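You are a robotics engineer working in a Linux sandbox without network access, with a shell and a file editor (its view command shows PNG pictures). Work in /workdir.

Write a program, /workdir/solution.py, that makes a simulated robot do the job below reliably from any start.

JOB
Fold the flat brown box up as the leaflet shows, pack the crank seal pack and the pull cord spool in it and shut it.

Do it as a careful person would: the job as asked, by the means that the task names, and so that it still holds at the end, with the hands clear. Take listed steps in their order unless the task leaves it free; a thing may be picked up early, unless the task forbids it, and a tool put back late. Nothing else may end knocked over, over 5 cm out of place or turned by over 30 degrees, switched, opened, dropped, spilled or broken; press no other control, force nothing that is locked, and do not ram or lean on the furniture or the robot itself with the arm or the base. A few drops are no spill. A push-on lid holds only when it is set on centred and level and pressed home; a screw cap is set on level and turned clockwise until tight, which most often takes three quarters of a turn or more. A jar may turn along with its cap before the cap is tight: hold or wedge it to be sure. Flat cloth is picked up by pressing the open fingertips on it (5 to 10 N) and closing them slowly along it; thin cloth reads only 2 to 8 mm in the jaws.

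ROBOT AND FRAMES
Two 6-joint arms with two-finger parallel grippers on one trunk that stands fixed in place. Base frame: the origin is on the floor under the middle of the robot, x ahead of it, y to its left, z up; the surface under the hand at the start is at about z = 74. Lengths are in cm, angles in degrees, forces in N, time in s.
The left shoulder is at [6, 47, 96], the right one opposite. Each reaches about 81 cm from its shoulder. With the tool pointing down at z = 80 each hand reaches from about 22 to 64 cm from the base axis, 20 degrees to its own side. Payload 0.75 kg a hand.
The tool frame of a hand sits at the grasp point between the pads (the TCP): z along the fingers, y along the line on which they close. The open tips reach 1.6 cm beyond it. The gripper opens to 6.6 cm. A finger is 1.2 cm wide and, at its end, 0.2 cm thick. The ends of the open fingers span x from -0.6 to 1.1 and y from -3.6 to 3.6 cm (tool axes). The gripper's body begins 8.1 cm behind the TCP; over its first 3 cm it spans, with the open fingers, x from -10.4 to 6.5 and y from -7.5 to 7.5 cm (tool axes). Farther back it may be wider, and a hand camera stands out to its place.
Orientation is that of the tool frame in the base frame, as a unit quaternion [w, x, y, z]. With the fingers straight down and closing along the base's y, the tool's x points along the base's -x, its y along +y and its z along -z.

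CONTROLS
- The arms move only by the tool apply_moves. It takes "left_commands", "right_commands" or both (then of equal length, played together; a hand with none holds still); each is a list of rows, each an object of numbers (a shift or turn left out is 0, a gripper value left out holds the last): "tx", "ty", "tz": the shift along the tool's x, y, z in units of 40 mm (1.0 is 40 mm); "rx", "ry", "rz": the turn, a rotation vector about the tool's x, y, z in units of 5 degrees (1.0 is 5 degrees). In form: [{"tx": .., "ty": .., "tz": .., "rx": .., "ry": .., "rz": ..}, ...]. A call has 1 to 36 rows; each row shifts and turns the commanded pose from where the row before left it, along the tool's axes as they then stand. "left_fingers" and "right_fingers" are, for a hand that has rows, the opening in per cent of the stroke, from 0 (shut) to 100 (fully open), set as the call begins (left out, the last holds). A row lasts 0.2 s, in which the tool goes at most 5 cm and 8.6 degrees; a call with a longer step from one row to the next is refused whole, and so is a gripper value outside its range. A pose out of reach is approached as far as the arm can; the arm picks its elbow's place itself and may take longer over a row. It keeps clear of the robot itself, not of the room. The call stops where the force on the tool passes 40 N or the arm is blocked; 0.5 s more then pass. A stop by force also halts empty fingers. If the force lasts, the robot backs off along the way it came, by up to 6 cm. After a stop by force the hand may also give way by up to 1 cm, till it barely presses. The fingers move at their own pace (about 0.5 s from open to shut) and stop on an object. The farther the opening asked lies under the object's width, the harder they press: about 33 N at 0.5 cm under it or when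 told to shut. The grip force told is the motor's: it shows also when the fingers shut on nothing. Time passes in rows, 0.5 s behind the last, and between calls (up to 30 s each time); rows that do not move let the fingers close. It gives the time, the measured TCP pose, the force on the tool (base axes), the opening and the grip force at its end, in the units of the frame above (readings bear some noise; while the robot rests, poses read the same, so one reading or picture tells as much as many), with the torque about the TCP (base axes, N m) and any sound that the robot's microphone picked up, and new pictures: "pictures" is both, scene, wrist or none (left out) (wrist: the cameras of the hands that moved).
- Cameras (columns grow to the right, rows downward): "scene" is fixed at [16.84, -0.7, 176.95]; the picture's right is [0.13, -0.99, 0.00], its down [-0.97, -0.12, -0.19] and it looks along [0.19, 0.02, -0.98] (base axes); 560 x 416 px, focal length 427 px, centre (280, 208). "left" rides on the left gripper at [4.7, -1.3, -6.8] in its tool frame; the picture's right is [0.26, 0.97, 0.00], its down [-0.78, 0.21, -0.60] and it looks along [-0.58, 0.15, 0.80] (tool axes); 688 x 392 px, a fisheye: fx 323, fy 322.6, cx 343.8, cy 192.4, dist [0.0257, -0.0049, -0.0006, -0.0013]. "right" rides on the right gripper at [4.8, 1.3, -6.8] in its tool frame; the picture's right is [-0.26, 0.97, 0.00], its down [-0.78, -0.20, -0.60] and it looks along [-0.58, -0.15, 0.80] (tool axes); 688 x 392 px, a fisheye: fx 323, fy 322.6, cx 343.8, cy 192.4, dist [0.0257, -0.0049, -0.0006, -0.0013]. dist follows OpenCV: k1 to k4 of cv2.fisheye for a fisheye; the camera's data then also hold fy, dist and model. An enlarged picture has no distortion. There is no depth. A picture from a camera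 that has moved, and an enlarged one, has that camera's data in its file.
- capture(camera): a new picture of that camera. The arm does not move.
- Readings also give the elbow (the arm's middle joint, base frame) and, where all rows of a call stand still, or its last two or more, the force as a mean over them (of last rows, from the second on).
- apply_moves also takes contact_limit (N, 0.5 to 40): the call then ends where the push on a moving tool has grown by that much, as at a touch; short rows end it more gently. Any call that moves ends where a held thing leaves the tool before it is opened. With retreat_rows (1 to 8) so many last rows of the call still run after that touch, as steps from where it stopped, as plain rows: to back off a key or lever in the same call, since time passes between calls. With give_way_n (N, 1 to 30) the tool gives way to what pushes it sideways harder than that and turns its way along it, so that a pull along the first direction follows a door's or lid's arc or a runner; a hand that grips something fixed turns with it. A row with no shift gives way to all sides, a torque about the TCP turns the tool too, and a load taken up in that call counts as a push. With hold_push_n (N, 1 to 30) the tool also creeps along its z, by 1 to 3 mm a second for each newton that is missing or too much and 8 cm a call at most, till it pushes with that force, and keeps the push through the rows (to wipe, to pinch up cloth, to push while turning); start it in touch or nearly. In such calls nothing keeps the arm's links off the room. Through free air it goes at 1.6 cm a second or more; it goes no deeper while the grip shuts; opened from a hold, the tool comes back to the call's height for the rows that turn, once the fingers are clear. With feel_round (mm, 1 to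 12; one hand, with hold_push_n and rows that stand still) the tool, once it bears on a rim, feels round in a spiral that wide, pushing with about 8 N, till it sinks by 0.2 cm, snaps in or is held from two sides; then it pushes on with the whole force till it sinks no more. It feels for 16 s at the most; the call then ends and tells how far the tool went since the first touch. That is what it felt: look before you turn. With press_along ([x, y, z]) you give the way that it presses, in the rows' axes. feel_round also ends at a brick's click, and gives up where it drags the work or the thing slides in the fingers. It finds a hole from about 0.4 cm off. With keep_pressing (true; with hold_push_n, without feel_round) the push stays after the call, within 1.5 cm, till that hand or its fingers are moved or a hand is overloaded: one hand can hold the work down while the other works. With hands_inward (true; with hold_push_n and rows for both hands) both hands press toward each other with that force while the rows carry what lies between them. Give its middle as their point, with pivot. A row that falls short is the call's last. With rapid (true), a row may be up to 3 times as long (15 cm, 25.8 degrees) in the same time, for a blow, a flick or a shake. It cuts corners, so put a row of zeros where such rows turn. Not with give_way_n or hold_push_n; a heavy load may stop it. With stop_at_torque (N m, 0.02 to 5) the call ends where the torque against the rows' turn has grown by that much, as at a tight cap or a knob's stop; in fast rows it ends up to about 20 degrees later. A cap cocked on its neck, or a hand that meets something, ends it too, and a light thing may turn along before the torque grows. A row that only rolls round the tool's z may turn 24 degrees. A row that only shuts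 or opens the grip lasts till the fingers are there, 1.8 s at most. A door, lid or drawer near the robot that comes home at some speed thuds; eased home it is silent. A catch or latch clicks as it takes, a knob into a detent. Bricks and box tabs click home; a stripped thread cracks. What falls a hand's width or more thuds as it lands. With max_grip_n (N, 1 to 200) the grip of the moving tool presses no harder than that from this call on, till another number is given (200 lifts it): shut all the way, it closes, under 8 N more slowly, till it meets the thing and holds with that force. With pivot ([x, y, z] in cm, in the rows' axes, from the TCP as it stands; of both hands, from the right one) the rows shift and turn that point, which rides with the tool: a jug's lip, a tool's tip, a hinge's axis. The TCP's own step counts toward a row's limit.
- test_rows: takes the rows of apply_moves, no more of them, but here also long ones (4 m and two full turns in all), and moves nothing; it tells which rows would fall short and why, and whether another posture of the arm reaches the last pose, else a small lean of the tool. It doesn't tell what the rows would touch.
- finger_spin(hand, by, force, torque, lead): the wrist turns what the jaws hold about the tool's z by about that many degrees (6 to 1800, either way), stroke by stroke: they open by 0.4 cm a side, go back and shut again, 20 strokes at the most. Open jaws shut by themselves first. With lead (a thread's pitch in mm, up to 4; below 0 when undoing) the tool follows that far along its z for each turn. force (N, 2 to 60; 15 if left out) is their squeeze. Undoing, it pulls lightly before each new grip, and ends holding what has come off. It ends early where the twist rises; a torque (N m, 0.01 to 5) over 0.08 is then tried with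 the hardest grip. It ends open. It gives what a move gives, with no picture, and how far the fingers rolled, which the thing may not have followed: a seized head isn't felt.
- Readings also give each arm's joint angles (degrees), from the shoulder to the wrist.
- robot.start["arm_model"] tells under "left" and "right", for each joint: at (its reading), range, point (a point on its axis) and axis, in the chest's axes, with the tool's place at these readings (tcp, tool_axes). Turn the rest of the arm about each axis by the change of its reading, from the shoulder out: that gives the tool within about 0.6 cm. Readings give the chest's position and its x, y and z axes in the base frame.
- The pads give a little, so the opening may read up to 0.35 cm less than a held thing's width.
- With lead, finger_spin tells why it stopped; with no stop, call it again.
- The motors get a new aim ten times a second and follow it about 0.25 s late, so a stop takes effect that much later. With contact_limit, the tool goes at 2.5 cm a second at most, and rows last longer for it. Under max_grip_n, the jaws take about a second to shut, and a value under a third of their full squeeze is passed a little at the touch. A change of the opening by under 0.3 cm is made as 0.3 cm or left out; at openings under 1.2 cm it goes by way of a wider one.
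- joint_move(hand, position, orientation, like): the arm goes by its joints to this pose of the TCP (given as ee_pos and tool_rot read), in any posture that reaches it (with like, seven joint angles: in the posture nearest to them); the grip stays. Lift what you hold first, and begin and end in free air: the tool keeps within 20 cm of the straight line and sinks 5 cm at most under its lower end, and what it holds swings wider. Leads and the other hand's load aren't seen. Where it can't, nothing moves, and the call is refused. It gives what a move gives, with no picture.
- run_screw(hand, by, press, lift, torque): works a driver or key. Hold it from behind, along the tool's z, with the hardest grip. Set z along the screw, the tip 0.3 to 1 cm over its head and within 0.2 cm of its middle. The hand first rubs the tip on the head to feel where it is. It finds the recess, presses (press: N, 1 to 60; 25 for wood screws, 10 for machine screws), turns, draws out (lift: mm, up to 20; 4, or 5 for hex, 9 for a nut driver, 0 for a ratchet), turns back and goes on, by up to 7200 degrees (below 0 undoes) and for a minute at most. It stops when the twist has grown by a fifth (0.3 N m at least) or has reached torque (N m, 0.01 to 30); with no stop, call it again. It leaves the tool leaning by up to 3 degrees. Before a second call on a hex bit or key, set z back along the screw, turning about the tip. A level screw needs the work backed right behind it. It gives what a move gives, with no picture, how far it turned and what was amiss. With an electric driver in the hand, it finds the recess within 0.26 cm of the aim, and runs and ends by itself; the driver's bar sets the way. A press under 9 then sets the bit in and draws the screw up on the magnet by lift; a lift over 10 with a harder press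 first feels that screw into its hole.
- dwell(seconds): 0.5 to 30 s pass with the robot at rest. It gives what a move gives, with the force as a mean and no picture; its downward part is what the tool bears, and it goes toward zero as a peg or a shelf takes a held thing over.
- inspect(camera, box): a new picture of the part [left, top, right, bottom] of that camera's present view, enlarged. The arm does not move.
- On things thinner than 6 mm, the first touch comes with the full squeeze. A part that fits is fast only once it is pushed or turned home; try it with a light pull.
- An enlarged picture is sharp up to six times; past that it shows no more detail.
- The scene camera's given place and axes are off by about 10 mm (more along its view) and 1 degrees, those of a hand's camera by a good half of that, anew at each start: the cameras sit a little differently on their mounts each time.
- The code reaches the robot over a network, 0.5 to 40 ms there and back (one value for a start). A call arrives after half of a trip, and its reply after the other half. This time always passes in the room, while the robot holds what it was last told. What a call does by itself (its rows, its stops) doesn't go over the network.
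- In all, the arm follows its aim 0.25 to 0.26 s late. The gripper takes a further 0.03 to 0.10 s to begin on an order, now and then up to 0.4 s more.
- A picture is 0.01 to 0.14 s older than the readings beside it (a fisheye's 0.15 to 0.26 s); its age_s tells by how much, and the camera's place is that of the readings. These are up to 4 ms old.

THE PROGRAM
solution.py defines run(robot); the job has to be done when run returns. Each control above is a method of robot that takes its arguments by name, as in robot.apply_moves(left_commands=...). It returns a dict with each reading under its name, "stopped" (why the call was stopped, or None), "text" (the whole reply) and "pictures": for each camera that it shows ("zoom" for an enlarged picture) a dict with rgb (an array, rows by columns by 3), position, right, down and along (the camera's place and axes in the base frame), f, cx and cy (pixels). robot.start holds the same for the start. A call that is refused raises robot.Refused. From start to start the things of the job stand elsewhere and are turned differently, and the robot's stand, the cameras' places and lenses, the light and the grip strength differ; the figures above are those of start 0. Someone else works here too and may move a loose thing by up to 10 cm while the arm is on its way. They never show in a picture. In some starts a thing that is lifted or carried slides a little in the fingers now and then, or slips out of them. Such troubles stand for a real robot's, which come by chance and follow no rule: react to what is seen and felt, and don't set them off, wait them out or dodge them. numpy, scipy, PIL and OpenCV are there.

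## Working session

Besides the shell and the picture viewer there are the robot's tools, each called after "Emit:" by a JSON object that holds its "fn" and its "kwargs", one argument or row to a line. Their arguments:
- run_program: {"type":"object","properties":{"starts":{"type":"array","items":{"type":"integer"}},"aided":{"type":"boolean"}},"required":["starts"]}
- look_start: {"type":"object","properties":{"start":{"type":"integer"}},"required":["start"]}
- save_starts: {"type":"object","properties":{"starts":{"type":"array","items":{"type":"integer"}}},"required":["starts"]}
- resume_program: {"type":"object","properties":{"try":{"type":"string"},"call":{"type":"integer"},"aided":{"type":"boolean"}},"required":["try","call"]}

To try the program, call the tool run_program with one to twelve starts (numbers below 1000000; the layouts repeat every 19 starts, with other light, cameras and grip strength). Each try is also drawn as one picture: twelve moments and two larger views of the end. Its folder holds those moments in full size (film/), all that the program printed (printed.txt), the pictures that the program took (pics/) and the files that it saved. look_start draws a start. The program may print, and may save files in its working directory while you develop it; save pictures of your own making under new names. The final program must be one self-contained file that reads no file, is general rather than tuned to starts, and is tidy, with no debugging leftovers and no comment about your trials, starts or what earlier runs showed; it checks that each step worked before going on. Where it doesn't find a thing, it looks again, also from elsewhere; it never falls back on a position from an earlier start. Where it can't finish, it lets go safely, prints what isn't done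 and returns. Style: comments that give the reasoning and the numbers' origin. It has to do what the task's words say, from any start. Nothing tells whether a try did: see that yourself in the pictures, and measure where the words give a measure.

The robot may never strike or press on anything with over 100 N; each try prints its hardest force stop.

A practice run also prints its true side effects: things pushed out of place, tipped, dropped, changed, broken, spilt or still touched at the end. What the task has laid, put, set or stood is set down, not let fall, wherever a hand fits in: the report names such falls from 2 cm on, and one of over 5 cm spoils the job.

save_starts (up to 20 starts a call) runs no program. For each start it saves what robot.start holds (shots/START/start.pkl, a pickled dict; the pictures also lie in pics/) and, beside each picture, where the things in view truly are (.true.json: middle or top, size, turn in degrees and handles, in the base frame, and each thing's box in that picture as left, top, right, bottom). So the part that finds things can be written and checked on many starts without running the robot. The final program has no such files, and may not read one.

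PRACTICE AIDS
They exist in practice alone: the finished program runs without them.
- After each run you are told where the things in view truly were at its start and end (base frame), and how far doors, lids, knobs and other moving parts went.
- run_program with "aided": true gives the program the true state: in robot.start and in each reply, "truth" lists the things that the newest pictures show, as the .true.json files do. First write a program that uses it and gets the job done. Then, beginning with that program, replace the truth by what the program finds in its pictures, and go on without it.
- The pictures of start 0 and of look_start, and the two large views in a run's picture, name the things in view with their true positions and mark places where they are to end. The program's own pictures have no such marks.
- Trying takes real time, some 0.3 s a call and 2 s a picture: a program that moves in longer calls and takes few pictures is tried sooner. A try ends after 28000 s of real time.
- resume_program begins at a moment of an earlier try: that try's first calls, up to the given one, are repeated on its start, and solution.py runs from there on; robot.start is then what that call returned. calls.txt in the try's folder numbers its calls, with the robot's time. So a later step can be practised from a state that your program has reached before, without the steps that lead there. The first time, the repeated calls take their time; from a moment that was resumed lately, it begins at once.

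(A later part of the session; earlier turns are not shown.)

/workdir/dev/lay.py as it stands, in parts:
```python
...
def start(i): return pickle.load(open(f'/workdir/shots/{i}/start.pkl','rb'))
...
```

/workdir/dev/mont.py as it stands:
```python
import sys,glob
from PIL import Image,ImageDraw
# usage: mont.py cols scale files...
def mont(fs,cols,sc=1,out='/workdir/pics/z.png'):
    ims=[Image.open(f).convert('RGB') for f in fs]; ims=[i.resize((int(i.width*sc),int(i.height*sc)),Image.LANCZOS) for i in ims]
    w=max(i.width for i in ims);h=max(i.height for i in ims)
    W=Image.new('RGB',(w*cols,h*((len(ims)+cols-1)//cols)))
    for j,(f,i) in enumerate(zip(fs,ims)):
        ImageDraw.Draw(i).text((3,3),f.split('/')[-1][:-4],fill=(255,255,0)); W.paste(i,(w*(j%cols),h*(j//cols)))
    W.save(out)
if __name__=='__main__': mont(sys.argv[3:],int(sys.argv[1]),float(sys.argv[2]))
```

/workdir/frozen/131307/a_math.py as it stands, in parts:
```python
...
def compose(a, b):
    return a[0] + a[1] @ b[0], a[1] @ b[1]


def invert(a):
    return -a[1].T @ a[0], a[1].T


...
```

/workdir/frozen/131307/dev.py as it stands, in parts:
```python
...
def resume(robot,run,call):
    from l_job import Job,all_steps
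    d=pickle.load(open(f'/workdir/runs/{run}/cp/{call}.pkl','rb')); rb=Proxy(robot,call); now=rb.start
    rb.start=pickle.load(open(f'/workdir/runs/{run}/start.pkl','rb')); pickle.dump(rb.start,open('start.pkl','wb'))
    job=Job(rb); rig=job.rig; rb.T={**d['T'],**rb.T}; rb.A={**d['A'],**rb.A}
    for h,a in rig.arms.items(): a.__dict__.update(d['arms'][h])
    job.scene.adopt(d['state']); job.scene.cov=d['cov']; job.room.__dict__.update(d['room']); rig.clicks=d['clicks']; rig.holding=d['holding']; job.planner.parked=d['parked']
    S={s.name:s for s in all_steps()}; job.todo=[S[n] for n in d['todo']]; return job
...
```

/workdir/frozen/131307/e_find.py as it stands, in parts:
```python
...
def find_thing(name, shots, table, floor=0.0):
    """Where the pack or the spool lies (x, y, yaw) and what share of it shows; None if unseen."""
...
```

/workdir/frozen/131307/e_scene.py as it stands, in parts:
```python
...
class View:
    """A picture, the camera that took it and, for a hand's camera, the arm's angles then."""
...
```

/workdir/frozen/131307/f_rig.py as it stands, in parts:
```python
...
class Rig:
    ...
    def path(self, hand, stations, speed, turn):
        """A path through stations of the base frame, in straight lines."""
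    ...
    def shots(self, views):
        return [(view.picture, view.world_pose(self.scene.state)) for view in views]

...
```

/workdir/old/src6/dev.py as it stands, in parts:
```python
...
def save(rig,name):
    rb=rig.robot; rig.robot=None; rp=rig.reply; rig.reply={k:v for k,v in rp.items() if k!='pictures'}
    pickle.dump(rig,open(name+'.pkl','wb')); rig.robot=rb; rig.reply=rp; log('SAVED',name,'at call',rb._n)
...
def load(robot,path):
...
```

Emit:
{"fn": "run_program", "kwargs": {
  "starts": [1,3,9],
  "aided": true
}}

```text
start 1: the program ran to its end; ended at 649 s after 376 calls; force stops 3, the hardest at 47 N; side effects: pb inner is still touched; picture: runs/050_start1/film.png
truly, at the start (base frame, cm): flat brown box middle [32.0, 11.5, 74.1], turned 2.0 degrees; crank seal pack middle [30.2, -30.9, 74.9], turned -1.0 degrees; flat brown box inside top [32.0, 11.6, 74.3], turned 2.0 degrees; pull cord spool middle [34.4, -18.1, 75.0], turned -73.0 degrees; flat brown box front wall middle [32.4, 0.9, 74.1], turned to -0.0 degrees (shut 90.0, open 0.0); flat brown box wall top middle [32.4, -2.3, 74.1], turned to -0.0 degrees (shut 90.0, open 0.0); flat brown box left front ear middle [20.8, 0.9, 74.1], turned to -0.0 degrees (shut 90.0, open 0.0); flat brown box left side middle [20.5, 11.1, 74.1], turned to -0.0 degrees (shut 90.0, open 0.0); flat brown box inner wall middle [32.5, -5.5, 74.1], turned to -0.0 degrees (shut 90.0, open 0.0); flat brown box right front ear middle [43.9, 1.5, 74.1], turned to -0.0 degrees (shut 90.0, open 0.0); flat brown box right side middle [43.6, 11.8, 74.1], turned to -0.0 degrees (shut 90.0, open 0.0); flat brown box back wall middle [31.7, 22.0, 74.1], turned to -0.0 degrees (shut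 90.0, open 0.0); flat brown box left back ear middle [20.2, 21.4, 74.1], turned to 0.0 degrees (shut 90.0, open 0.0); flat brown box right back ear middle [43.3, 22.1, 74.1], turned to 0.0 degrees (shut 90.0, open 0.0); flat brown box lid middle [31.4, 32.1, 74.1], turned to 0.0 degrees (shut 90.0, open 0.0); flat brown box left lid wing middle [21.0, 32.1, 74.1], turned to 0.0 degrees (shut 90.0, open 0.0)
truly, at the end (base frame, cm): flat brown box middle [40.6, 5.9, 74.2], turned 0.0 degrees; flat brown box inside top [40.6, 6.0, 74.3], turned 0.0 degrees; pull cord spool middle [34.7, -18.7, 75.0], turned -74.0 degrees; flat brown box inner wall middle [40.5, -11.2, 74.1], turned to 0.0 degrees (shut 90.0, open 0.0); flat brown box wall top middle [40.5, -8.0, 74.1], turned to -0.0 degrees (shut 90.0, open 0.0); flat brown box left back ear middle [34.8, 13.3, 77.2], turned to 88.7 degrees (shut 90.0, open 0.0); flat brown box front wall middle [40.6, -4.7, 74.1], turned to 0.1 degrees (shut 90.0, open 0.0); flat brown box left side middle [31.8, 5.9, 77.1], turned to 87.1 degrees (shut 90.0, open 0.0); flat brown box right front ear middle [46.5, -1.6, 77.2], turned to 87.8 degrees (shut 90.0, open 0.0); flat brown box back wall middle [40.7, 16.4, 74.2], turned to -0.2 degrees (shut 90.0, open 0.0); flat brown box right back ear middle [46.5, 13.2, 77.2], turned to 88.1 degrees (shut 90.0, open 0.0); flat brown box left front ear middle [34.7, -1.6, 77.2], turned to 87.2 degrees (shut 90.0, open 0.0); flat brown box right side middle [49.4, 5.8, 77.1], turned to 86.8 degrees (shut 90.0, open 0.0); flat brown box lid middle [40.7, 26.5, 74.2], turned to 0.1 degrees (shut 90.0, open 0.0); flat brown box left lid wing middle [30.3, 26.9, 74.2], turned to 0.2 degrees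 (shut 90.0, open 0.0); flat brown box right lid wing middle [51.1, 26.8, 74.2], turned to 0.2 degrees (shut 90.0, open 0.0)
truly, parts that move: flat brown box front wall turns from 90 (shut) to 0 (open) degrees: -0 at the start, -5.5 to 1 on the way, 0.1 at the end; flat brown box wall top turns from 90 (shut) to 0 (open) degrees: -0 at the start, -0.6 to 1.9 on the way, -0 at the end; flat brown box left front ear turns from 90 (shut) to 0 (open) degrees: -0 at the start, -70.6 to 156.2 on the way, 87.2 at the end; flat brown box left side turns from 90 (shut) to 0 (open) degrees: -0 at the start, -0 to 158.8 on the way, 87.1 at the end; flat brown box inner wall turns from 90 (shut) to 0 (open) degrees: -0 at the start, -0.3 to 2.5 on the way, 0 at the end; flat brown box right front ear turns from 90 (shut) to 0 (open) degrees: -0 at the start, -64.8 to 154.6 on the way, 87.8 at the end; flat brown box right side turns from 90 (shut) to 0 (open) degrees: -0 at the start, -0 to 157.1 on the way, 86.8 at the end; flat brown box back wall turns from 90 (shut) to 0 (open) degrees: -0 at the start, -1.8 to 1.9 on the way, -0.2 at the end
Trouble: the left hand was stopped (stopped in row 4 (left hand): the force on the tool passed its limit at 47 N (the readings are from after the stop); the commanded pose is now the measured one)
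Trouble: the left hand was stopped (stopped in row 4 (left hand): the force on the tool passed its limit at 46 N (the readings are from after the stop); the commanded pose is now the measured one)
Trouble: the left hand was stopped (stopped in row 2 (left hand): the force on the tool passed its limit at 43 N (the readings are from after the stop); the commanded pose is now the measured one)

start 3: the program ran to its end; ended at 478 s after 260 calls; force stops 0; side effects: pb inner is still touched; picture: runs/050_start3/film.png
truly, at the start (base frame, cm): flat brown box middle [30.8, 4.0, 74.1], turned 22.0 degrees; crank seal pack middle [26.7, -27.8, 74.9], turned 113.0 degrees; flat brown box inside top [30.7, 4.2, 74.3], turned 22.0 degrees; pull cord spool middle [47.9, -21.7, 75.0], turned 159.0 degrees; flat brown box right side middle [41.5, 8.4, 74.1], turned to -0.0 degrees (shut 90.0, open 0.0); flat brown box back wall middle [26.8, 13.8, 74.1], turned to -0.0 degrees (shut 90.0, open 0.0); flat brown box right back ear middle [37.6, 17.9, 74.1], turned to 0.0 degrees (shut 90.0, open 0.0); flat brown box front wall middle [34.8, -5.7, 74.1], turned to -0.0 degrees (shut 90.0, open 0.0); flat brown box right front ear middle [45.4, -1.0, 74.1], turned to -0.0 degrees (shut 90.0, open 0.0); flat brown box inner wall middle [37.3, -11.7, 74.1], turned to -0.0 degrees (shut 90.0, open 0.0); flat brown box wall top middle [36.1, -8.7, 74.1], turned to -0.0 degrees (shut 90.0, open 0.0); flat brown box left side middle [20.1, -0.4, 74.1], turned to -0.0 degrees (shut 90.0, open 0.0); flat brown box left back ear middle [16.2, 9.1, 74.1], turned to 0.0 degrees (shut 90.0, open 0.0); flat brown box lid middle [23.0, 23.1, 74.1], turned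 to -0.0 degrees (shut 90.0, open 0.0); flat brown box left front ear middle [24.0, -9.8, 74.1], turned to -0.0 degrees (shut 90.0, open 0.0); flat brown box right lid wing middle [32.4, 27.4, 74.1], turned to 0.0 degrees (shut 90.0, open 0.0)
truly, at the end (base frame, cm): flat brown box middle [34.7, 2.3, 74.2], turned -7.0 degrees; crank seal pack middle [26.7, -27.8, 74.9], turned 113.0 degrees; flat brown box inside top [34.7, 2.5, 74.3], turned -7.0 degrees; pull cord spool middle [47.9, -21.7, 75.0], turned 159.0 degrees; flat brown box inner wall middle [32.6, -14.6, 74.1], turned to 0.6 degrees (shut 90.0, open 0.0); flat brown box wall top middle [33.0, -11.4, 74.1], turned to -0.6 degrees (shut 90.0, open 0.0); flat brown box front wall middle [33.4, -8.2, 74.1], turned to 0.0 degrees (shut 90.0, open 0.0); flat brown box left back ear middle [29.8, 10.4, 77.2], turned to 88.8 degrees (shut 90.0, open 0.0); flat brown box right front ear middle [39.6, -5.8, 77.2], turned to 88.5 degrees (shut 90.0, open 0.0); flat brown box left front ear middle [27.9, -4.4, 77.2], turned to 87.1 degrees (shut 90.0, open 0.0); flat brown box left side middle [26.0, 3.4, 77.1], turned to 87.2 degrees (shut 90.0, open 0.0); flat brown box back wall middle [36.0, 12.8, 74.2], turned to -0.2 degrees (shut 90.0, open 0.0); flat brown box right back ear middle [41.5, 9.0, 77.2], turned to 87.2 degrees (shut 90.0, open 0.0); flat brown box right side middle [43.4, 1.2, 77.1], turned to 86.4 degrees (shut 90.0, open 0.0); flat brown box lid middle [37.2, 22.8, 74.1], turned to 0.1 degrees (shut 90.0, open 0.0); flat brown box left lid wing middle [27.0, 24.4, 74.2], turned to 0.2 degrees (shut 90.0, open 0.0)
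truly, parts that move: flat brown box right side turns from 90 (shut) to 0 (open) degrees: -0 at the start, -0 to 154.3 on the way, 86.4 at the end; flat brown box back wall turns from 90 (shut) to 0 (open) degrees: -0 at the start, -3.4 to 0.4 on the way, -0.2 at the end; flat brown box right back ear turns from 90 (shut) to 0 (open) degrees: 0 at the start, -55.6 to 152 on the way, 87.2 at the end; flat brown box front wall turns from 90 (shut) to 0 (open) degrees: -0 at the start, -1.3 to 0.8 on the way, 0 at the end; flat brown box right front ear turns from 90 (shut) to 0 (open) degrees: -0 at the start, -55.6 to 155 on the way, 88.5 at the end; flat brown box inner wall turns from 90 (shut) to 0 (open) degrees: -0 at the start, -0 to 1.3 on the way, 0.6 at the end; flat brown box wall top turns from 90 (shut) to 0 (open) degrees: -0 at the start, -0.6 to 0.6 on the way, -0.6 at the end; flat brown box left side turns from 90 (shut) to 0 (open) degrees: -0 at the start, -0 to 154.3 on the way, 87.2 at the end

start 9: the program ran to its end; ended at 431 s after 231 calls; force stops 0; side effects: pb inner is still touched; picture: runs/050_start9/film.png
truly, at the start (base frame, cm): flat brown box middle [34.0, -1.9, 74.1], turned -17.0 degrees; crank seal pack middle [52.0, -24.9, 74.9], turned -6.0 degrees; flat brown box inside top [34.0, -1.7, 74.3], turned -17.0 degrees; pull cord spool middle [25.4, -29.8, 75.0], turned -65.0 degrees; flat brown box left side middle [22.9, 1.4, 74.1], turned to -0.0 degrees (shut 90.0, open 0.0); flat brown box left back ear middle [25.8, 11.3, 74.1], turned to 0.0 degrees (shut 90.0, open 0.0); flat brown box back wall middle [37.0, 8.3, 74.1], turned to -0.0 degrees (shut 90.0, open 0.0); flat brown box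 left front ear middle [20.0, -8.4, 74.1], turned to -0.0 degrees (shut 90.0, open 0.0); flat brown box front wall middle [30.9, -12.0, 74.1], turned to -0.0 degrees (shut 90.0, open 0.0); flat brown box wall top middle [30.0, -15.1, 74.1], turned to -0.0 degrees (shut 90.0, open 0.0); flat brown box right side middle [45.1, -5.2, 74.1], turned to -0.0 degrees (shut 90.0, open 0.0); flat brown box inner wall middle [29.1, -18.2, 74.1], turned to -0.0 degrees (shut 90.0, open 0.0); flat brown box right back ear middle [48.0, 4.6, 74.1], turned to 0.0 degrees (shut 90.0, open 0.0); flat brown box right front ear middle [42.1, -15.0, 74.1], turned to -0.0 degrees (shut 90.0, open 0.0); flat brown box lid middle [39.9, 17.9, 74.1], turned to 0.0 degrees (shut 90.0, open 0.0); flat brown box left lid wing middle [30.0, 21.2, 74.1], turned to 0.0 degrees (shut 90.0, open 0.0)
truly, at the end (base frame, cm): flat brown box middle [35.2, 2.0, 74.2], turned -8.0 degrees; crank seal pack middle [52.0, -24.9, 74.9], turned -6.0 degrees; flat brown box inside top [35.2, 2.1, 74.3], turned -8.0 degrees; pull cord spool middle [25.4, -29.8, 75.0], turned -65.0 degrees; flat brown box inner wall middle [32.8, -14.9, 74.1], turned to 0.6 degrees (shut 90.0, open 0.0); flat brown box wall top middle [33.3, -11.7, 74.1], turned to -0.5 degrees (shut 90.0, open 0.0); flat brown box front wall middle [33.7, -8.5, 74.1], turned to 0.0 degrees (shut 90.0, open 0.0); flat brown box left back ear middle [30.4, 10.1, 77.2], turned to 88.3 degrees (shut 90.0, open 0.0); flat brown box right front ear middle [40.0, -6.2, 77.2], turned to 87.7 degrees (shut 90.0, open 0.0); flat brown box left front ear middle [28.3, -4.6, 77.2], turned to 87.4 degrees (shut 90.0, open 0.0); flat brown box left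 side middle [26.5, 3.2, 77.1], turned to 86.9 degrees (shut 90.0, open 0.0); flat brown box back wall middle [36.7, 12.4, 74.2], turned to -0.2 degrees (shut 90.0, open 0.0); flat brown box right back ear middle [42.1, 8.5, 77.2], turned to 88.2 degrees (shut 90.0, open 0.0); flat brown box right side middle [43.9, 0.7, 77.1], turned to 86.9 degrees (shut 90.0, open 0.0); flat brown box lid middle [38.1, 22.4, 74.1], turned to 0.1 degrees (shut 90.0, open 0.0); flat brown box left lid wing middle [27.9, 24.2, 74.2], turned to 0.2 degrees (shut 90.0, open 0.0)
truly, parts that move: flat brown box left side turns from 90 (shut) to 0 (open) degrees: -0 at the start, -0 to 155.8 on the way, 86.9 at the end; flat brown box left back ear turns from 90 (shut) to 0 (open) degrees: 0 at the start, -61.1 to 155.6 on the way, 88.3 at the end; flat brown box back wall turns from 90 (shut) to 0 (open) degrees: -0 at the start, -2.6 to 0.2 on the way, -0.2 at the end; flat brown box left front ear turns from 90 (shut) to 0 (open) degrees: -0 at the start, -61.1 to 153.4 on the way, 87.4 at the end; flat brown box front wall turns from 90 (shut) to 0 (open) degrees: -0 at the start, -0.2 to 0.3 on the way, 0 at the end; flat brown box wall top turns from 90 (shut) to 0 (open) degrees: -0 at the start, -0.6 to -0 on the way, -0.5 at the end; flat brown box right side turns from 90 (shut) to 0 (open) degrees: -0 at the start, -0 to 158.1 on the way, 86.9 at the end; flat brown box inner wall turns from 90 (shut) to 0 (open) degrees: -0 at the start, -0 to 0.7 on the way, 0.6 at the end
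```

```bash
cd /workdir; grep -v '^#' runs/050_start1/log.txt | cut -c1-200 | tail -n +14 | head -150
```

```text
SPOT #44  pack S+L (array([ 30.41, -31.35, 177.37]), 0.55) [ 30.2 -30.9  -1. ]
SPOT #44 spool S None [ 34.4 -18.1 -73. ]
SPOT #47 spool S None [ 34.4 -18.1 -73. ]
SPOT #51 spool S+L (array([  35.21,  -19.09, -137.34]), 0.17) [ 34.4 -18.1 -73. ]
SPOT #55 spool S+L (array([ 37.21, -18.1 ,  72.87]), 0.28) [ 34.4 -18.1 -73. ]

STEP lift the far side call 55 t101 cpu31 {}
PLAN 4.58 [32.19 11.58  1.77] () [0.15  inf  inf  inf 0.23  inf  inf  inf 0.31  inf  inf  inf 0.39  inf  inf  inf]
WAY 0 left 0.14773375333792052
SEEN #60 S+R s0 fit258 mis0.005 [32.14 11.52  1.81] d[ 0.14  0.02 -0.19] cpu32
SEEN #66 S+L s0 fit211 mis0.002 [32.17 11.57  1.76] d[ 0.17  0.17 -0.24] cpu33
SEEN #75 S+L s0 fit209 mis0.002 [31.93 11.52  2.51] d[0.13 0.12 0.51] side+ 12.4~0.9(12.4) cpu33
RESULT lift the far side True 12.4
PLAN 4.59 [31.93 11.52  2.51] () [0.15  inf  inf  inf 0.23  inf  inf  inf 0.31  inf  inf  inf 0.39  inf  inf  inf]
WAY 4 left 0.2326125786303337
SEEN #79 S+L s0 fit222 mis0.002 [31.93 11.41  2.52] d[0.13 0.01 0.52] cpu34
SEEN #88 S+L s0 fit199 mis0.002 [31.88 11.38  2.82] d[ 0.18  0.08 -0.18] side+ 35.0~0.6(34.9) cpu35
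RESULT lift the far side True 35.0

STEP fold up the far side call 88 t170 cpu35 {'side+': 35}
PLAN 4.51 [31.88 11.38  2.82] () [0.16  inf  inf  inf 0.24  inf  inf  inf 0.32  inf  inf  inf 0.4   inf  inf  inf]
WAY 0 left 0.15894834867236687
SEEN #92 S+L s0 fit197 mis0.002 [31.81 11.46  2.9 ] d[ 0.11  0.16 -0.1 ] cpu36
SEEN #99 S+L s0 fit197 mis0.003 [31.8  11.44  3.06] d[0.1  0.14 0.06] side+ 87.4~0.4(87.4) fe+ -29.7~0.4(-30.2) be+ -29.3~0.7(-30.2) cpu36
RESULT fold up the far side True 87.4

STEP lift the near side call 99 t194 cpu37 {'fe+': -30, 'side+': 87, 'be+': -30}
PLAN 4.61 [ 36.5   6.  -30. ] () [inf inf inf inf inf inf inf inf inf inf inf inf inf inf inf inf]
SLIDE [31.8  11.44  3.06] -> [ 36.5   6.  -30. ] [ 36.5   6.  -30. ] 20 [('left', array([8.92, 2.98, 6.22]))] []
SEEN #104 S+L s0 fit193 mis0.011 [31.76 11.07  3.  ] d[ 0.16  0.07 -0.  ] cpu38
SEEN #112 S+L s0 fit343 mis0.007 [ 36.72   6.06 -29.95] d[ 0.12 -0.04  0.05] cpu38
PLAN 3.27 [ 36.72   6.06 -29.95] () [0.38 0.4   inf  inf 0.46 0.48  inf  inf 0.54 0.56  inf  inf 0.62 0.64  inf  inf]
WAY 0 left 0.3777879337657858
SEEN #116 S+R s0 fit314 mis0.012 [ 36.76   6.13 -29.92] d[0.16 0.03 0.08] cpu39
SEEN #122 S+L s0 fit283 mis0.002 [ 36.7    6.08 -30.03] d[ 0.1   0.08 -0.03] cpu39
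SEEN #131 S+L s0 fit276 mis0.002 [ 37.11   5.76 -31.18] d[ 0.11  0.16 -0.18] side- 12.8~0.8(12.0) cpu40
RESULT lift the near side True 12.8
PLAN 3.3 [ 37.11   5.76 -31.18] () [0.41 0.43  inf  inf 0.49 0.51  inf  inf 0.57 0.59  inf  inf 0.65 0.67  inf  inf]
WAY 1 left 0.4300760790822005
SEEN #136 S+R s0 fit361 mis0.000 [ 36.99   5.34 -31.07] d[ 0.09  0.04 -0.07] cpu41
SEEN #142 S+L s0 fit297 mis0.001 [ 37.04   5.47 -31.19] d[ 0.14  0.17 -0.19] cpu41
SEEN #151 S+L s0 fit290 mis0.002 [ 37.42   5.08 -31.61] d[0.12 0.18 0.39] side- 29.3~0.5(28.6) cpu42
RESULT lift the near side True 29.3

STEP fold up the near side call 151 t275 cpu42 {'side-': 29, 'fe+': -30, 'side+': 87, 'be+': -30}
PLAN 3.53 [ 37.42   5.08 -31.61] () [0.64  inf  inf  inf 0.72 0.74  inf  inf 0.8  0.82  inf  inf 0.88 0.9   inf  inf]
WAY 0 left 0.6350552294794959
SEEN #156 S+R s0 fit312 mis0.011 [ 37.43   5.05 -31.59] d[0.13 0.15 0.41] cpu43
SEEN #162 S+L s0 fit275 mis0.002 [ 37.41   5.06 -31.72] d[0.11 0.16 0.28] cpu43
SEEN #169 S+L s0 fit326 mis0.001 [ 37.46   4.93 -31.9 ] d[0.16 0.13 0.1 ] side- 84.9~0.6(85.4) fe- -19.9~0.4(-20.1) be- -19.0~1.0(-20.1) cpu44
RESULT fold up the near side True 84.9
PLAN 3.92 [ 36.5   6.  -30. ] () [0.71  inf 0.75  inf 0.79 0.81 0.83 0.85 0.87 0.89 0.91 0.93 0.95 0.97  inf  inf]
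SLIDE [ 37.46   4.93 -31.9 ] -> [ 36.5   6.  -30. ] [ 36.5   6.  -30. ] 4 [('left', array([-9.21,  1.59,  6.47]))] []
SEEN #174 S+L s0 fit374 mis0.008 [ 37.3    4.78 -32.02] d[ 0.1   0.18 -0.02] cpu45
SEEN #182 S+L s0 fit382 mis0.008 [ 36.56   5.92 -30.23] d[ 0.06  0.12 -0.23] cpu46
PLAN 2.59 [ 36.56   5.92 -30.23] () [0.15  inf 0.19  inf 0.23 0.28 0.27 0.29 0.31 0.36 0.39 0.41 0.39 0.44  inf  inf]
WAY 2 right 0.19178287338865788
SEEN #186 S+L s0 fit285 mis0.010 [ 36.55   5.91 -30.22] d[ 0.05  0.11 -0.22] cpu47
SEEN #192 S+R s0 fit339 mis0.005 [ 36.58   5.94 -30.15] d[ 0.08  0.14 -0.15] cpu47
SEEN #199 S+R s0 fit345 mis0.006 [ 36.58   5.93 -30.09] d[ 0.08  0.13 -0.09] side- 88.6~1.6(92.5) fe- -33.1~2.0(-36.0) be- -33.5~0.8(-35.9) cpu48
SPOT #199 spool S (array([ 34.13, -19.36,  85.38]), 0.5) [ 34.7 -18.7 -74. ]
SEEN #206 S+R s0 fit437 mis0.004 [ 36.51   5.96 -30.13] d[ 0.21  0.06 -0.13] side- 92.5~0.2(92.4) fe- -36.0~0.5(-36.0) be- -35.4~0.3(-35.9) cpu51
RESULT fold up the near side True 92.5

STEP fold in the far front ear call 206 t370 cpu51 {'fe-': -36, 'side-': 92, 'fe+': -30, 'side+': 87, 'be-': -36, 'be+': -30}
PLAN 2.49 [ 36.51   5.96 -30.13] () [ inf  inf 0.2   inf  inf  inf 0.28  inf]
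WAY 2 right 0.20212269219658227
SEEN #210 S+L s0 fit246 mis0.009 [ 36.49   6.08 -30.14] d[ 0.19  0.18 -0.14] cpu63
SEEN #216 S+R s0 fit344 mis0.007 [ 36.59   5.92 -30.24] d[ 0.19  0.02 -0.24] cpu64
SEEN #226 S+R s0 fit303 mis0.010 [ 36.58   5.91 -30.2 ] d[ 0.18  0.01 -0.2 ] fe+ 89.6~0.4(87.9) cpu64
SPOT #226  pack S (array([ 31.73, -31.24, 179.44]), 0.46) [ 30.2 -30.9  -1. ]
RESULT fold in the far front ear True 89.6

STEP fold in the near front ear call 226 t412 cpu64 {'fe-': -36, 'side-': 92, 'fe+': 88, 'side+': 87, 'be-': -36, 'be+': -30}
PLAN 2.5 [39.5  6.   0. ] () [inf inf inf inf inf inf inf inf]
SLIDE [ 36.58   5.91 -30.2 ] -> [39.5  6.   0. ] [39.5  6.   0. ] 16 [('left', array([-8.39,  1.59,  6.49]))] []
SEEN #231 S+L s0 fit361 mis0.008 [ 36.34   5.86 -30.23] d[ 0.14  0.06 -0.23] cpu65
SEEN #239 S+L s0 fit376 mis0.015 [39.28  5.98 -0.94] d[-0.02  0.08  0.06] cpu66
PLAN 1.29 [39.28  5.98 -0.94] () [ inf  inf 0.04  inf  inf  inf 0.12  inf]
WAY 2 right 0.04
SEEN #243 S+L s0 fit287 mis0.003 [39.36  6.06 -0.98] d[0.06 0.16 0.02] cpu68
SPOT #243  pack S (array([ 30.97, -30.51, 176.69]), 0.51) [ 30.2 -30.9  -1. ]
SPOT #243 spool S (array([ 35.64, -20.68,  73.11]), 0.47) [ 34.7 -18.7 -74. ]
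PLAN 2.08 [39.36  6.06 -0.98] () [ inf  inf 0.04  inf  inf  inf 0.12  inf]
WAY 2 right 0.04
SEEN #246 S+L s0 fit288 mis0.003 [39.36  6.05 -0.98] d[0.06 0.15 0.02] cpu78
SPOT #246  pack S (array([ 32.04, -30.26, 182.42]), 0.46) [ 30.2 -30.9  -1. ]
PLAN 2.08 [39.36  6.05 -0.98] () [ inf  inf 0.04  inf  inf  inf 0.12  inf]
WAY 2 right 0.04
SEEN #249 S+L s0 fit287 mis0.003 [39.39  6.07 -0.98] d[0.09 0.17 0.02] cpu86
SEEN #255 S+R s0 fit287 mis0.003 [39.46  5.99 -1.02] d[ 0.06  0.09 -0.02] cpu87
SEEN #265 S+R s0 fit295 mis0.004 [39.5   6.   -0.98] d[0.1  0.1  0.02] side- 91.8~0.7(86.6) fe- 89.6~0.4(87.2) cpu87
RESULT fold in the near front ear True 89.6

STEP fold in the far back ear call 265 t486 cpu87 {'fe-': 87, 'side-': 87, 'fe+': 88, 'side+': 87, 'be-': -36, 'be+': -30}
PLAN 2.04 [39.5   6.   -0.98] () [ inf 0.02  inf  inf  inf 0.1   inf  inf]
WAY 1 left 0.020118084653966903
SEEN #270 S+R s0 fit350 mis0.007 [39.31  6.   -0.86] d[0.11 0.1  0.14] side- 91.2~0.6(86.6) cpu88
SPOT #270  pack S (array([ 30.37, -30.61, 182.07]), 0.53) [ 30.2 -30.9  -1. ]
SPOT #270 spool S (array([ 34.88, -18.27,  82.46]), 0.52) [ 34.7 -18.7 -74. ]
PLAN 2.04 [39.31  6.   -0.86] () [ inf 0.02  inf  inf  inf  inf  inf  inf]
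WAY 1 left 0.02
SEEN #273 S+R s0 fit355 mis0.006 [39.3   5.99 -0.88] d[0.1  0.09 0.12] side- 90.7~0.6(86.6) fe- 89.7~0.4(87.2) cpu98
SEEN #279 S+L s0 fit304 mis0.002 [39.32  6.11 -1.05] d[ 0.12  0.21 -0.05] side- 89.7~0.4(86.6) fe- 89.8~0.4(87.2) cpu99
SEEN #289 S+L s0 fit336 mis0.026 [39.32  5.97 -1.11] d[ 0.12  0.07 -0.11] fe- 89.8~0.8(87.2) cpu99
RESULT fold in the far back ear True 86.9

STEP fold in the near back ear call 289 t532 cpu100 {'fe-': 87, 'side-': 87, 'fe+': 88, 'side+': 87, 'be-': -36, 'be+': 88}
PLAN 2.02 [39.32  5.97 -1.11] () [ inf 0.02  inf  inf  inf 0.1   inf  inf]
WAY 1 left 0.02
SEEN #293 S+L s0 fit296 mis0.002 [39.26  5.9  -1.02] d[ 0.06 -0.   -0.02] fe- 89.8~0.8(87.2) cpu100
TROUBLE the left hand was stopped (stopped in row 4 (left hand): the force on the tool passed its limit at 47 N (the readings are from after the stop); the commanded pose is now the measured one)
SEEN #303 S+L s0 fit296 mis0.004 [39.33  5.9  -1.18] d[ 0.03  0.1  -0.18] side- 86.2~0.6(78.5) fe- 89.8~1.1(87.2) be- -34.6~0.4(-32.7) cpu101
RESULT fold in the near back ear None -34.6
PLAN 2.02 [39.33  5.9  -1.18] () [ inf 0.02  inf  inf  inf 0.1   inf  inf]
WAY 5 left 0.1
SEEN #307 S+R s0 fit358 mis0.001 [39.39  5.76 -1.08] d[ 0.09 -0.04 -0.08] side- 83.1~0.4(78.5) fe- 89.8~1.1(87.2) cpu101
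SEEN #313 S+L s0 fit294 mis0.009 [39.37  5.9  -1.18] d[ 0.07  0.1  -0.18] side- 82.8~0.4(78.6) fe- 89.8~1.1(87.2) cpu102
TROUBLE the left hand was stopped (stopped in row 4 (left hand): the force on the tool passed its limit at 46 N (the readings are from after the stop); the commanded pose is now the measured one)
SEEN #323 S+L s0 fit337 mis0.001 [39.56  6.38 -2.54] d[0.06 0.08 0.46] side- 80.1~0.3(78.7) fe- 89.8~1.3(87.2) be- -28.6~0.3(-28.8) cpu103
RESULT fold in the near back ear None -28.6
PLAN 2.02 [39.56  6.38 -2.54] () [ inf 0.02  inf  inf  inf 0.1   inf  inf]
WAY 1 left 0.02
SEEN #327 S+R s0 fit327 mis0.001 [39.67  6.42 -2.46] d[0.17 0.12 0.54] fe- 89.8~1.3(87.2) cpu104
SEEN #333 S+L s0 fit307 mis0.002 [39.61  6.39 -2.54] d[0.11 0.09 0.46] fe- 89.8~1.3(87.2) cpu104
TROUBLE the left hand was stopped (stopped in row 2 (left hand): the force on the tool passed its limit at 43 N (the readings are from after the stop); the commanded pose is now the measured one)
SEEN #344 S+L s0 fit286 mis0.002 [41.17  4.84 -5.08] d[ 0.07  0.14 -0.08] side- 81.4~0.5(88.5) fe- 89.8~1.5(87.2) be- -15.0~0.4(-19.9) cpu105
RESULT fold in the near back ear None -15.0
PLAN 2.25 [41.  6.  0.] () [inf inf inf inf inf inf inf inf]
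SLIDE [41.17  4.84 -5.08] -> [41.  6.  0.] [41.  6.  0.] 4 [('left', array([-9.6 ,  1.59,  6.43]))] []
SEEN #348 S+L s0 fit367 mis0.009 [41.19  4.92 -5.09] d[ 0.09  0.22 -0.09] side- 82.4~0.4(88.5) fe- 89.8~1.5(87.2) be- -15.4~0.4(-19.9) cpu106
SEEN #356 S+L s0 fit343 mis0.012 [40.93  5.95 -0.59] d[0.03 0.25 0.41] fe- 89.8~1.5(87.2) be- -15.5~0.4(-20.0) cpu107
PLAN 1.21 [40.93  5.95 -0.59] () [ inf 0.02  inf  inf  inf 0.1   inf  inf]
WAY 5 left 0.1
SEEN #360 S+R s0 fit380 mis0.001 [41.04  5.83 -0.53] d[0.14 0.13 0.47] fe- 89.8~1.4(87.2) be- -15.8~0.3(-20.0) cpu107
SEEN #366 S+L s0 fit281 mis0.007 [40.93  5.82 -0.68] d[0.03 0.12 0.32] fe- 89.8~1.4(87.2) be- -16.0~0.3(-20.0) cpu108
SEEN #376 S+L s0 fit329 mis0.001 [40.77  5.91 -0.21] d[ 0.17  0.01 -0.21] side- 84.0~0.6(87.1) fe- 89.8~1.6(87.2) cpu109
RESULT fold in the near back ear True 87.1

STEP lift the front wall's edge call 376 t649 cpu109 {'fe-': 87, 'side-': 87, 'fe+': 88, 'side+': 87, 'be-': 89, 'be+': 88}
END cpu109
```

```bash
cd /workdir && for s in 1 3 9; do grep STEP runs/050_start$s/log.txt | tail -1; done; grep -E '==|FAIL|TIGHT|TROUBLE|left [0-9]' /tmp/dry_all.txt | cut -c1-150 | tail -50
```

```text
STEP lift the front wall's edge call 376 t649 cpu109 {'fe-': 87, 'side-': 87, 'fe+': 88, 'side+': 87, 'be-': 89, 'be+': 88}
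STEP lift the front wall's edge call 260 t478 cpu55 {'side+': 86, 'be+': 87, 'fe+': 88, 'side-': 87, 'be-': 89, 'fe-': 87}
STEP lift the front wall's edge call 231 t430 cpu53 {'side-': 87, 'be-': 88, 'fe-': 87, 'side+': 87, 'be+': 88, 'fe+': 88}
== 0 [31.1 10.9 -3. ] [array([  32.3,  -23.6, -144. ]), array([  52.4,  -24.4, -159. ])]
   left 0 calls 241 t 590 pics 124 cpu 22
== 2 [44.1 25.6 21. ] [array([28.1, -4.4, 32. ]), array([52.5, -3.3, 89. ])]
  TROUBLE no place found for the box from which to lift the far side
  TROUBLE no place found for the box from which to lift the far side
  TROUBLE no place found for the box from which to lift the far side
  TROUBLE no place found for the box from which to lift the far side
  TROUBLE no place found for the box from which to lift the far side
  TROUBLE no place found for the box from which to lift the far side
  TROUBLE no place found for the box from which to lift the far side
FAIL Trouble('failed to lift the far side')
   left 21 calls 11 t 28 pics 12 cpu 62
== 3 [30.8  4.  22. ] [array([ 26.7, -27.8, 113. ]), array([ 47.9, -21.7, 159. ])]
   left 0 calls 225 t 556 pics 114 cpu 17
== 4 [33.   7.2  9. ] [array([ 44. , -25.8,  48. ]), array([ 31.3, -23.2,  32. ])]
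  TROUBLE no place found for the box from which to lift the near side
  TIGHT pull cord spool hands 51.5 fixed -0.2 table 5.6 ['right']
  TIGHT pull cord spool hands 52.2 fixed -0.6 table 5.2 ['right']
   left 0 calls 250 t 617 pics 129 cpu 19
== 5 [37.3 10.1 -1. ] [array([ 42.9, -27.1, 149. ]), array([ 41.2, -16.9, -87. ])]
   left 0 calls 238 t 591 pics 122 cpu 19
== 6 [ 28.7   2.8 -16. ] [array([ 52.1, -11.7,  59. ]), array([ 45.9, -24.3,  31. ])]
   left 0 calls 258 t 642 pics 135 cpu 27
== 7 [39.4 12.2 11. ] [array([ 49.7, -25.6, -62. ]), array([ 38.9, -16.1, 154. ])]
   left 0 calls 238 t 588 pics 122 cpu 18
== 8 [ 28.1   8.7 -37. ] [array([ 34.2, -18.2, -53. ]), array([ 47.6, -17.6, 134. ])]
   left 0 calls 247 t 603 pics 126 cpu 39
== 9 [ 34.   -1.9 -17. ] [array([ 52. , -24.9,  -6. ]), array([ 25.4, -29.8, -65. ])]
   left 0 calls 224 t 541 pics 114 cpu 24
== 10 [ 47.7   7.9 -23. ] [array([ 43.1, -22.4, 102. ]), array([ 54.1, -19.8, 163. ])]
   left 0 calls 237 t 580 pics 122 cpu 19
== 11 [35.   1.1 30. ] [array([  30.7,  -30.8, -128. ]), array([  56.2,  -28.8, -178. ])]
   left 0 calls 237 t 580 pics 121 cpu 23
== 12 [38.   4.9 31. ] [array([ 41., -20., -10.]), array([ 46.1, -29.5, -60. ])]
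   left 0 calls 228 t 565 pics 115 cpu 35
== 13 [42.2  2.8 15. ] [array([  49.2,  -23.1, -154. ]), array([ 30.8, -18.2, -35. ])]
  TIGHT pull cord spool hands 46.9 fixed -0.4 table 5.6 ['right']
  TIGHT pull cord spool hands 47.6 fixed -0.8 table 5.2 ['right']
   left 0 calls 243 t 604 pics 124 cpu 26
== 14 [26.8 15.3  3. ] [array([ 44.5, -11.4,  90. ]), array([ 51. ,   2.1, 105. ])]
   left 0 calls 258 t 633 pics 132 cpu 42
== 15 [42.8 15.9 21. ] [array([ 39.6, -17.5, -28. ]), array([ 53. , -13.1, 128. ])]
   left 0 calls 242 t 598 pics 124 cpu 24
== 16 [36.3  8.7 24. ] [array([ 26.2, -19.9,  95. ]), array([ 31.7, -31.3, -26. ])]
   left 0 calls 243 t 600 pics 124 cpu 19
== 17 [37.  15.9 20. ] [array([ 30.3, -18.8,  41. ]), array([ 44.1, -12.3, -17. ])]
   left 0 calls 243 t 600 pics 124 cpu 24
== 18 [ 28.3  -0.2 -16. ] [array([ 28.8, -37.7,  62. ]), array([  48.5,  -20.9, -107. ])]
   left 0 calls 238 t 592 pics 120 cpu 24
```

```bash
cd /workdir && ls runs/050_start1/pics | sed -n 20,50p | tr '\n' ' '; for s in 3 9; do echo; echo == $s; grep -E 'SPOT|STEP|RESULT|SLIDE|TROUBLE' runs/050_start$s/log.txt | cut -c1-170; done
```

```text
031_right.png 035_right.json 035_right.png 039_right.json 039_right.png 043_right.json 043_right.png 046_right.json 046_right.png 050_scene.json 050_scene.png 052_scene.json 052_scene.png 055_scene.json 055_scene.png 056_left.json 056_left.png 059_scene.json 059_scene.png 062_scene.json 062_scene.png 063_left.json 063_left.png 066_scene.json 066_scene.png 067_left.json 067_left.png 072_scene.json 072_scene.png 073_right.json 073_right.png 
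== 3
SPOT #40  pack S (array([ 27.03, -28.12, 113.09]), 0.67) [ 26.7 -27.8 113. ]
SPOT #40 spool S (array([ 48.85, -21.89, 143.85]), 0.87) [ 47.9 -21.7 159. ]
STEP lift the far side call 40 t95 cpu29 {}
RESULT lift the far side True 12.2
RESULT lift the far side True 33.4
STEP fold up the far side call 79 t166 cpu33 {'side+': 33}
RESULT fold up the far side True 86.4
STEP lift the near side call 97 t197 cpu35 {'side+': 86, 'be+': -25, 'fe+': -25}
SLIDE [30.51  2.98 24.  ] -> [39.5  2.  22.5] [39.5  2.  22.5] 14 [('left', array([9.03, 2.98, 6.22]))] []
RESULT lift the near side True 12.8
RESULT lift the near side True 30.7
STEP fold up the near side call 142 t267 cpu40 {'side+': 86, 'be+': -25, 'fe+': -25, 'side-': 30}
RESULT fold up the near side True 85.3
RESULT fold up the near side True 89.8
STEP fold in the far front ear call 177 t336 cpu47 {'side+': 86, 'be+': -25, 'fe+': -25, 'side-': 90, 'be-': -27, 'fe-': -27}
SLIDE [39.3   2.48 23.87] -> [35.   2.  -7.5] [35.   2.  -7.5] 18 [('left', array([-8.67,  1.59,  6.5 ]))] []
RESULT fold in the far front ear True 89.6
STEP fold in the near front ear call 211 t391 cpu51 {'side+': 87, 'be+': -25, 'fe+': 89, 'side-': 88, 'be-': -27, 'fe-': -27}
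RESULT fold in the near front ear True 87.6
STEP fold in the far back ear call 225 t415 cpu52 {'side+': 87, 'be+': -25, 'fe+': 88, 'side-': 86, 'be-': -27, 'fe-': 87}
RESULT fold in the far back ear True 86.0
STEP fold in the near back ear call 246 t453 cpu54 {'side+': 86, 'be+': 87, 'front': -1, 'fe+': 88, 'side-': 86, 'be-': -27, 'fe-': 87}
RESULT fold in the near back ear True 86.8
STEP lift the front wall's edge call 260 t478 cpu55 {'side+': 86, 'be+': 87, 'fe+': 88, 'side-': 87, 'be-': 89, 'fe-': 87}

== 9
SPOT #38  pack S (array([ 51.98, -25.02, 172.61]), 0.68) [ 52.  -24.9  -6. ]
SPOT #38 spool S (array([ 25.28, -29.54, 135.57]), 0.88) [ 25.4 -29.8 -65. ]
STEP lift the far side call 38 t89 cpu31 {}
RESULT lift the far side True 11.3
RESULT lift the far side True 33.7
STEP fold up the far side call 70 t155 cpu34 {'side+': 34}
RESULT fold up the far side True 88.1
STEP lift the near side call 81 t179 cpu36 {'side+': 88, 'be+': -32, 'fe+': -32}
SLIDE [ 33.71  -1.94 -17.91] -> [ 39.5   2.  -22.5] [ 39.5   2.  -22.5] 12 [('right', array([ 8.87, -2.22,  6.53]))] []
RESULT lift the near side True 12.4
RESULT lift the near side True 32.4
STEP fold up the near side call 126 t245 cpu41 {'side-': 32, 'side+': 88, 'be+': -32, 'fe+': -32}
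RESULT fold up the near side True 84.6
RESULT fold up the near side True 90.9
STEP fold in the far front ear call 148 t291 cpu44 {'side-': 91, 'be-': -30, 'fe-': -30, 'side+': 88, 'be+': -32, 'fe+': -32}
RESULT fold in the far front ear True 90.1
STEP fold in the near front ear call 169 t327 cpu46 {'side-': 91, 'be-': -30, 'fe-': -30, 'side+': 87, 'be+': -32, 'fe+': 88}
RESULT fold in the near front ear True 87.1
STEP fold in the far back ear call 183 t352 cpu48 {'side-': 87, 'be-': -30, 'fe-': 87, 'side+': 87, 'be+': -32, 'fe+': 88}
SLIDE [ 39.38   0.91 -23.03] -> [35.   2.  -7.5] [35.   2.  -7.5] 11 [('left', array([-8.83,  1.59,  6.5 ]))] []
RESULT fold in the far back ear True 86.8
STEP fold in the near back ear call 217 t406 cpu52 {'side-': 88, 'be-': -30, 'fe-': 87, 'side+': 87, 'be+': 88, 'fe+': 88}
RESULT fold in the near back ear True 86.9
STEP lift the front wall's edge call 231 t430 cpu53 {'side-': 87, 'be-': 88, 'fe-': 87, 'side+': 87, 'be+': 88, 'fe+': 88}
```

```bash
cd /workdir && python3 dev/mont.py 2 1.2 runs/050_start1/pics/050_scene.png runs/050_start1/pics/062_scene.png runs/050_start1/pics/063_left.png runs/050_start1/pics/067_left.png
```

```text
(no output)
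```

View /workdir/pics/z.png

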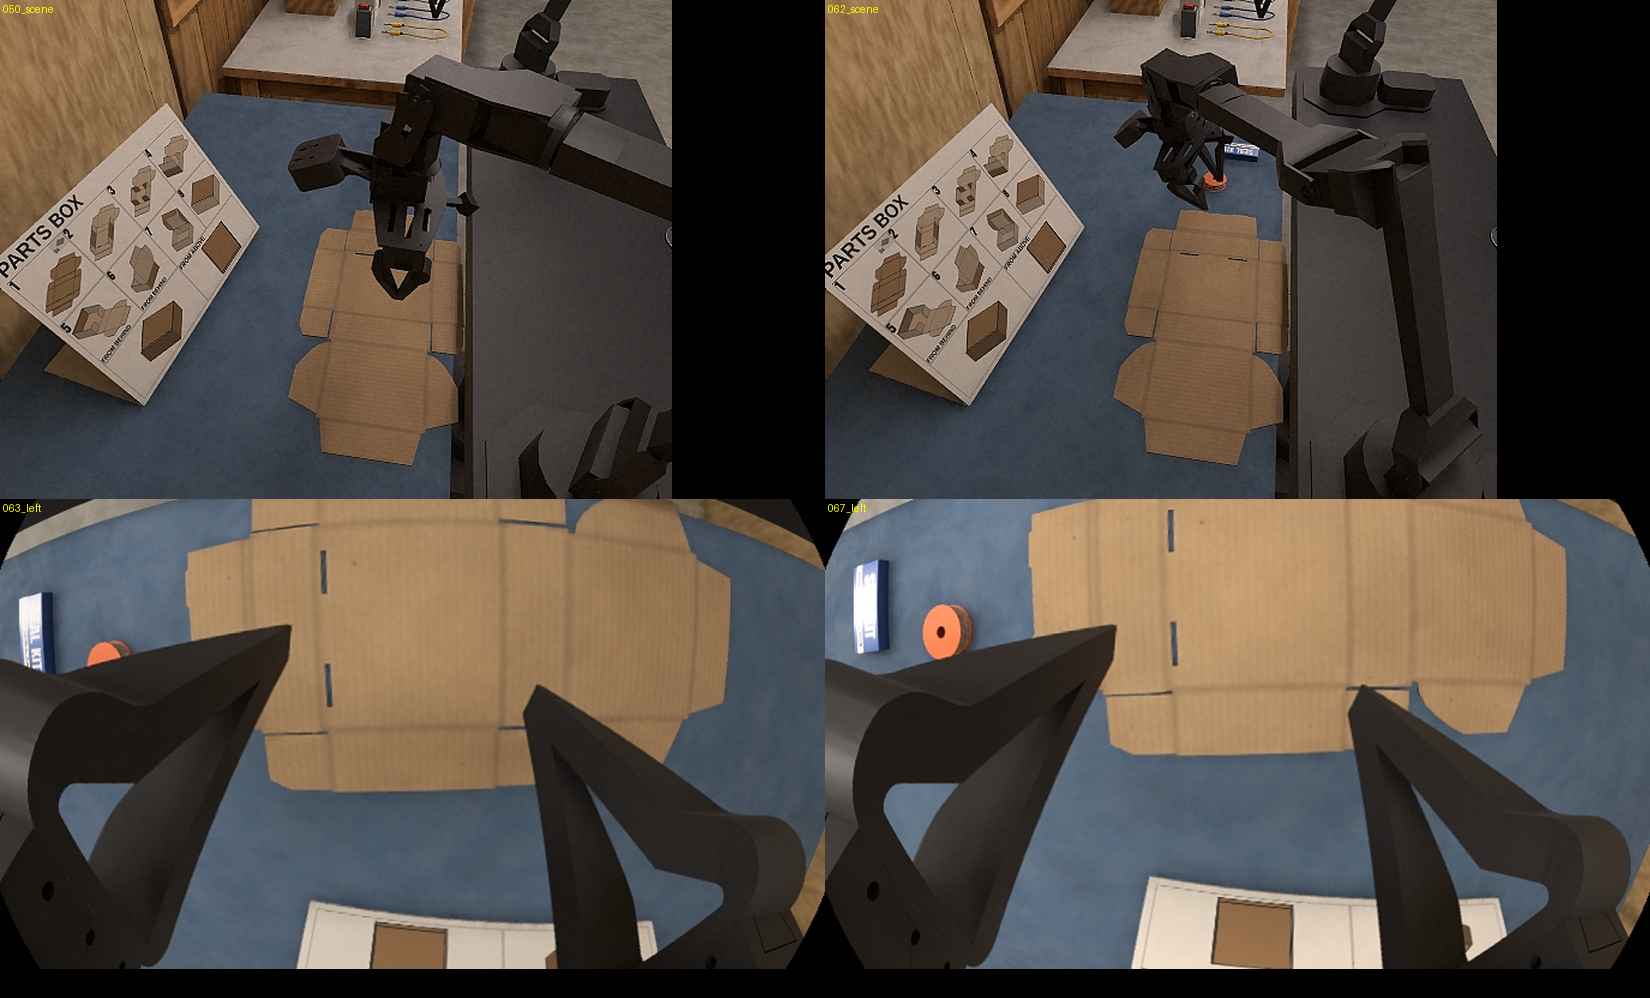

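```bash
cd /workdir && cat runs/050_start1/pics/067_left.json | head -c 600; echo; sed -n 50,60p runs/050_start1/calls.txt | cut -c1-150
cat > dev/rp.py <<'E'
"""offline replay: job from a checkpoint, views from a run's pictures"""
import sys,os,pickle,json,glob,builtins
sys.path[:0]=['/workdir/src','/workdir/dev']
import dev,l_job
from l_job import *
from PIL import Image
builtins.log=print
class RB:
    class Refused(Exception): pass
    def __init__(s,start): s.start=start
def job_at(run,call):
    cwd=os.getcwd(); os.makedirs('/tmp/rp',exist_ok=True); os.chdir('/tmp/rp')
    job=dev.resume(RB(pickle.load(open(f'/workdir/runs/{run}/start.pkl','rb'))),run,call); job.run=run; os.chdir(cwd); return job
def view(job,n,run=None):
    f=glob.glob(f'/workdir/runs/{run or job.run}/pics/{n:03d}_*.png')[0]; d=json.load(open(f[:-4]+'.json')); d['rgb']=np.array(Image.open(f))[...,:3]
    c=f.split('_')[-1][:-4]; arm=job.rig.arms.get(c); v=View(c,d,arm)
    if arm:
        st=job.rig.robot.start; w,x,y,z=st[c+'_tool_rot']; p0=vec(st[c+'_ee_pos']),Rotation.from_quat([x,y,z,w]).as_matrix()
        m=compose(invert(p0),job.eyes.first[c].picture.pose); v.q=arm.ik(compose(v.picture.pose,invert(m)))
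    return v
def show(ims,cols=2,name='z'):
    h=max(i.shape[0] for i in ims); w=max(i.shape[1] for i in ims); o=np.zeros((h*((len(ims)+cols-1)//cols),w*cols,3),'u1')
    for k,i in enumerate(ims): o[k//cols*h:k//cols*h+i.shape[0],k%cols*w:k%cols*w+i.shape[1]]=i
    Image.fromarray(o).save(f'/workdir/pics/{name}.png')
def classes(p):
    im=(p.rgb*.5).clip(0,255).astype('u1')
    for m,c in ((p.table,(0,60,0)),(p.card,(120,90,0)),(p.white,(255,255,255)),(p.orange,(255,0,0)),(p.deep_blue,(0,0,255))): im[m]=c
    return im
E
cat > dev/t12.py <<'E'
from rp import *
job=job_at('050_start1',55); ims=[]
for a,b in ((62,63),(66,67)):
    vs=[view(job,a),view(job,b)]
    for n in CORNERS:
        for s in (vs,vs[:1],vs[1:]): print(n,len(s),s[0].camera,find_thing(n,job.rig.shots(s),job.room.table))
    ims+=[classes(v.picture) for v in vs]
show(ims)
E
cd dev && python3 t12.py
```

```text
{"position": [36.04, 10.21, 106.27], "right": [-0.0183, 0.9992, -0.0373], "down": [0.976, 0.0259, 0.2164], "along": [0.2172, -0.0325, -0.9756], "f": 323.0, "cx": 343.8, "cy": 192.4, "fy": 322.6, "dist": [0.0257, -0.0049, -0.0006, -0.0013], "model": "fisheye", "age_s": 0.184}
50 98.9 s capture
51 98.9 s capture
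52 100.1 s apply_moves
53 101.2 s dwell
54 101.2 s capture
55 101.2 s capture
56 120.6 s apply_moves
57 123.9 s apply_moves
58 125.0 s dwell
59 125.0 s capture
60 125.1 s capture
crank seal pack 2 scene (array([ 30.49, -31.32, 175.05]), np.float64(0.5589751464768394))
crank seal pack 1 scene (array([ 30.61, -31.25, 177.66]), np.float64(0.4134502881862352))
crank seal pack 1 left (array([ 30.37, -31.43, 177.19]), np.float64(0.60714427540623))
pull cord spool 2 scene (array([  35.41,  -18.69, -137.34]), np.float64(0.15735915101905024))
pull cord spool 1 scene (array([ 35.48, -20.24,  78.96]), np.float64(0.36724838038959984))
pull cord spool 1 left None
crank seal pack 2 scene (array([ 30.16, -31.32, 178.7 ]), np.float64(0.5535155242062878))
crank seal pack 1 scene None
crank seal pack 1 left (array([ 30.19, -31.18, 181.22]), np.float64(0.6677826474673471))
pull cord spool 2 scene (array([ 37.03, -18.1 ,  70.51]), np.float64(0.2984397628980214))
pull cord spool 1 scene (array([ 34.31, -17.39,  61.66]), np.float64(0.4923332345640451))
pull cord spool 1 left (array([ 37.36, -17.99,  85.31]), np.float64(0.26455245583753))
```

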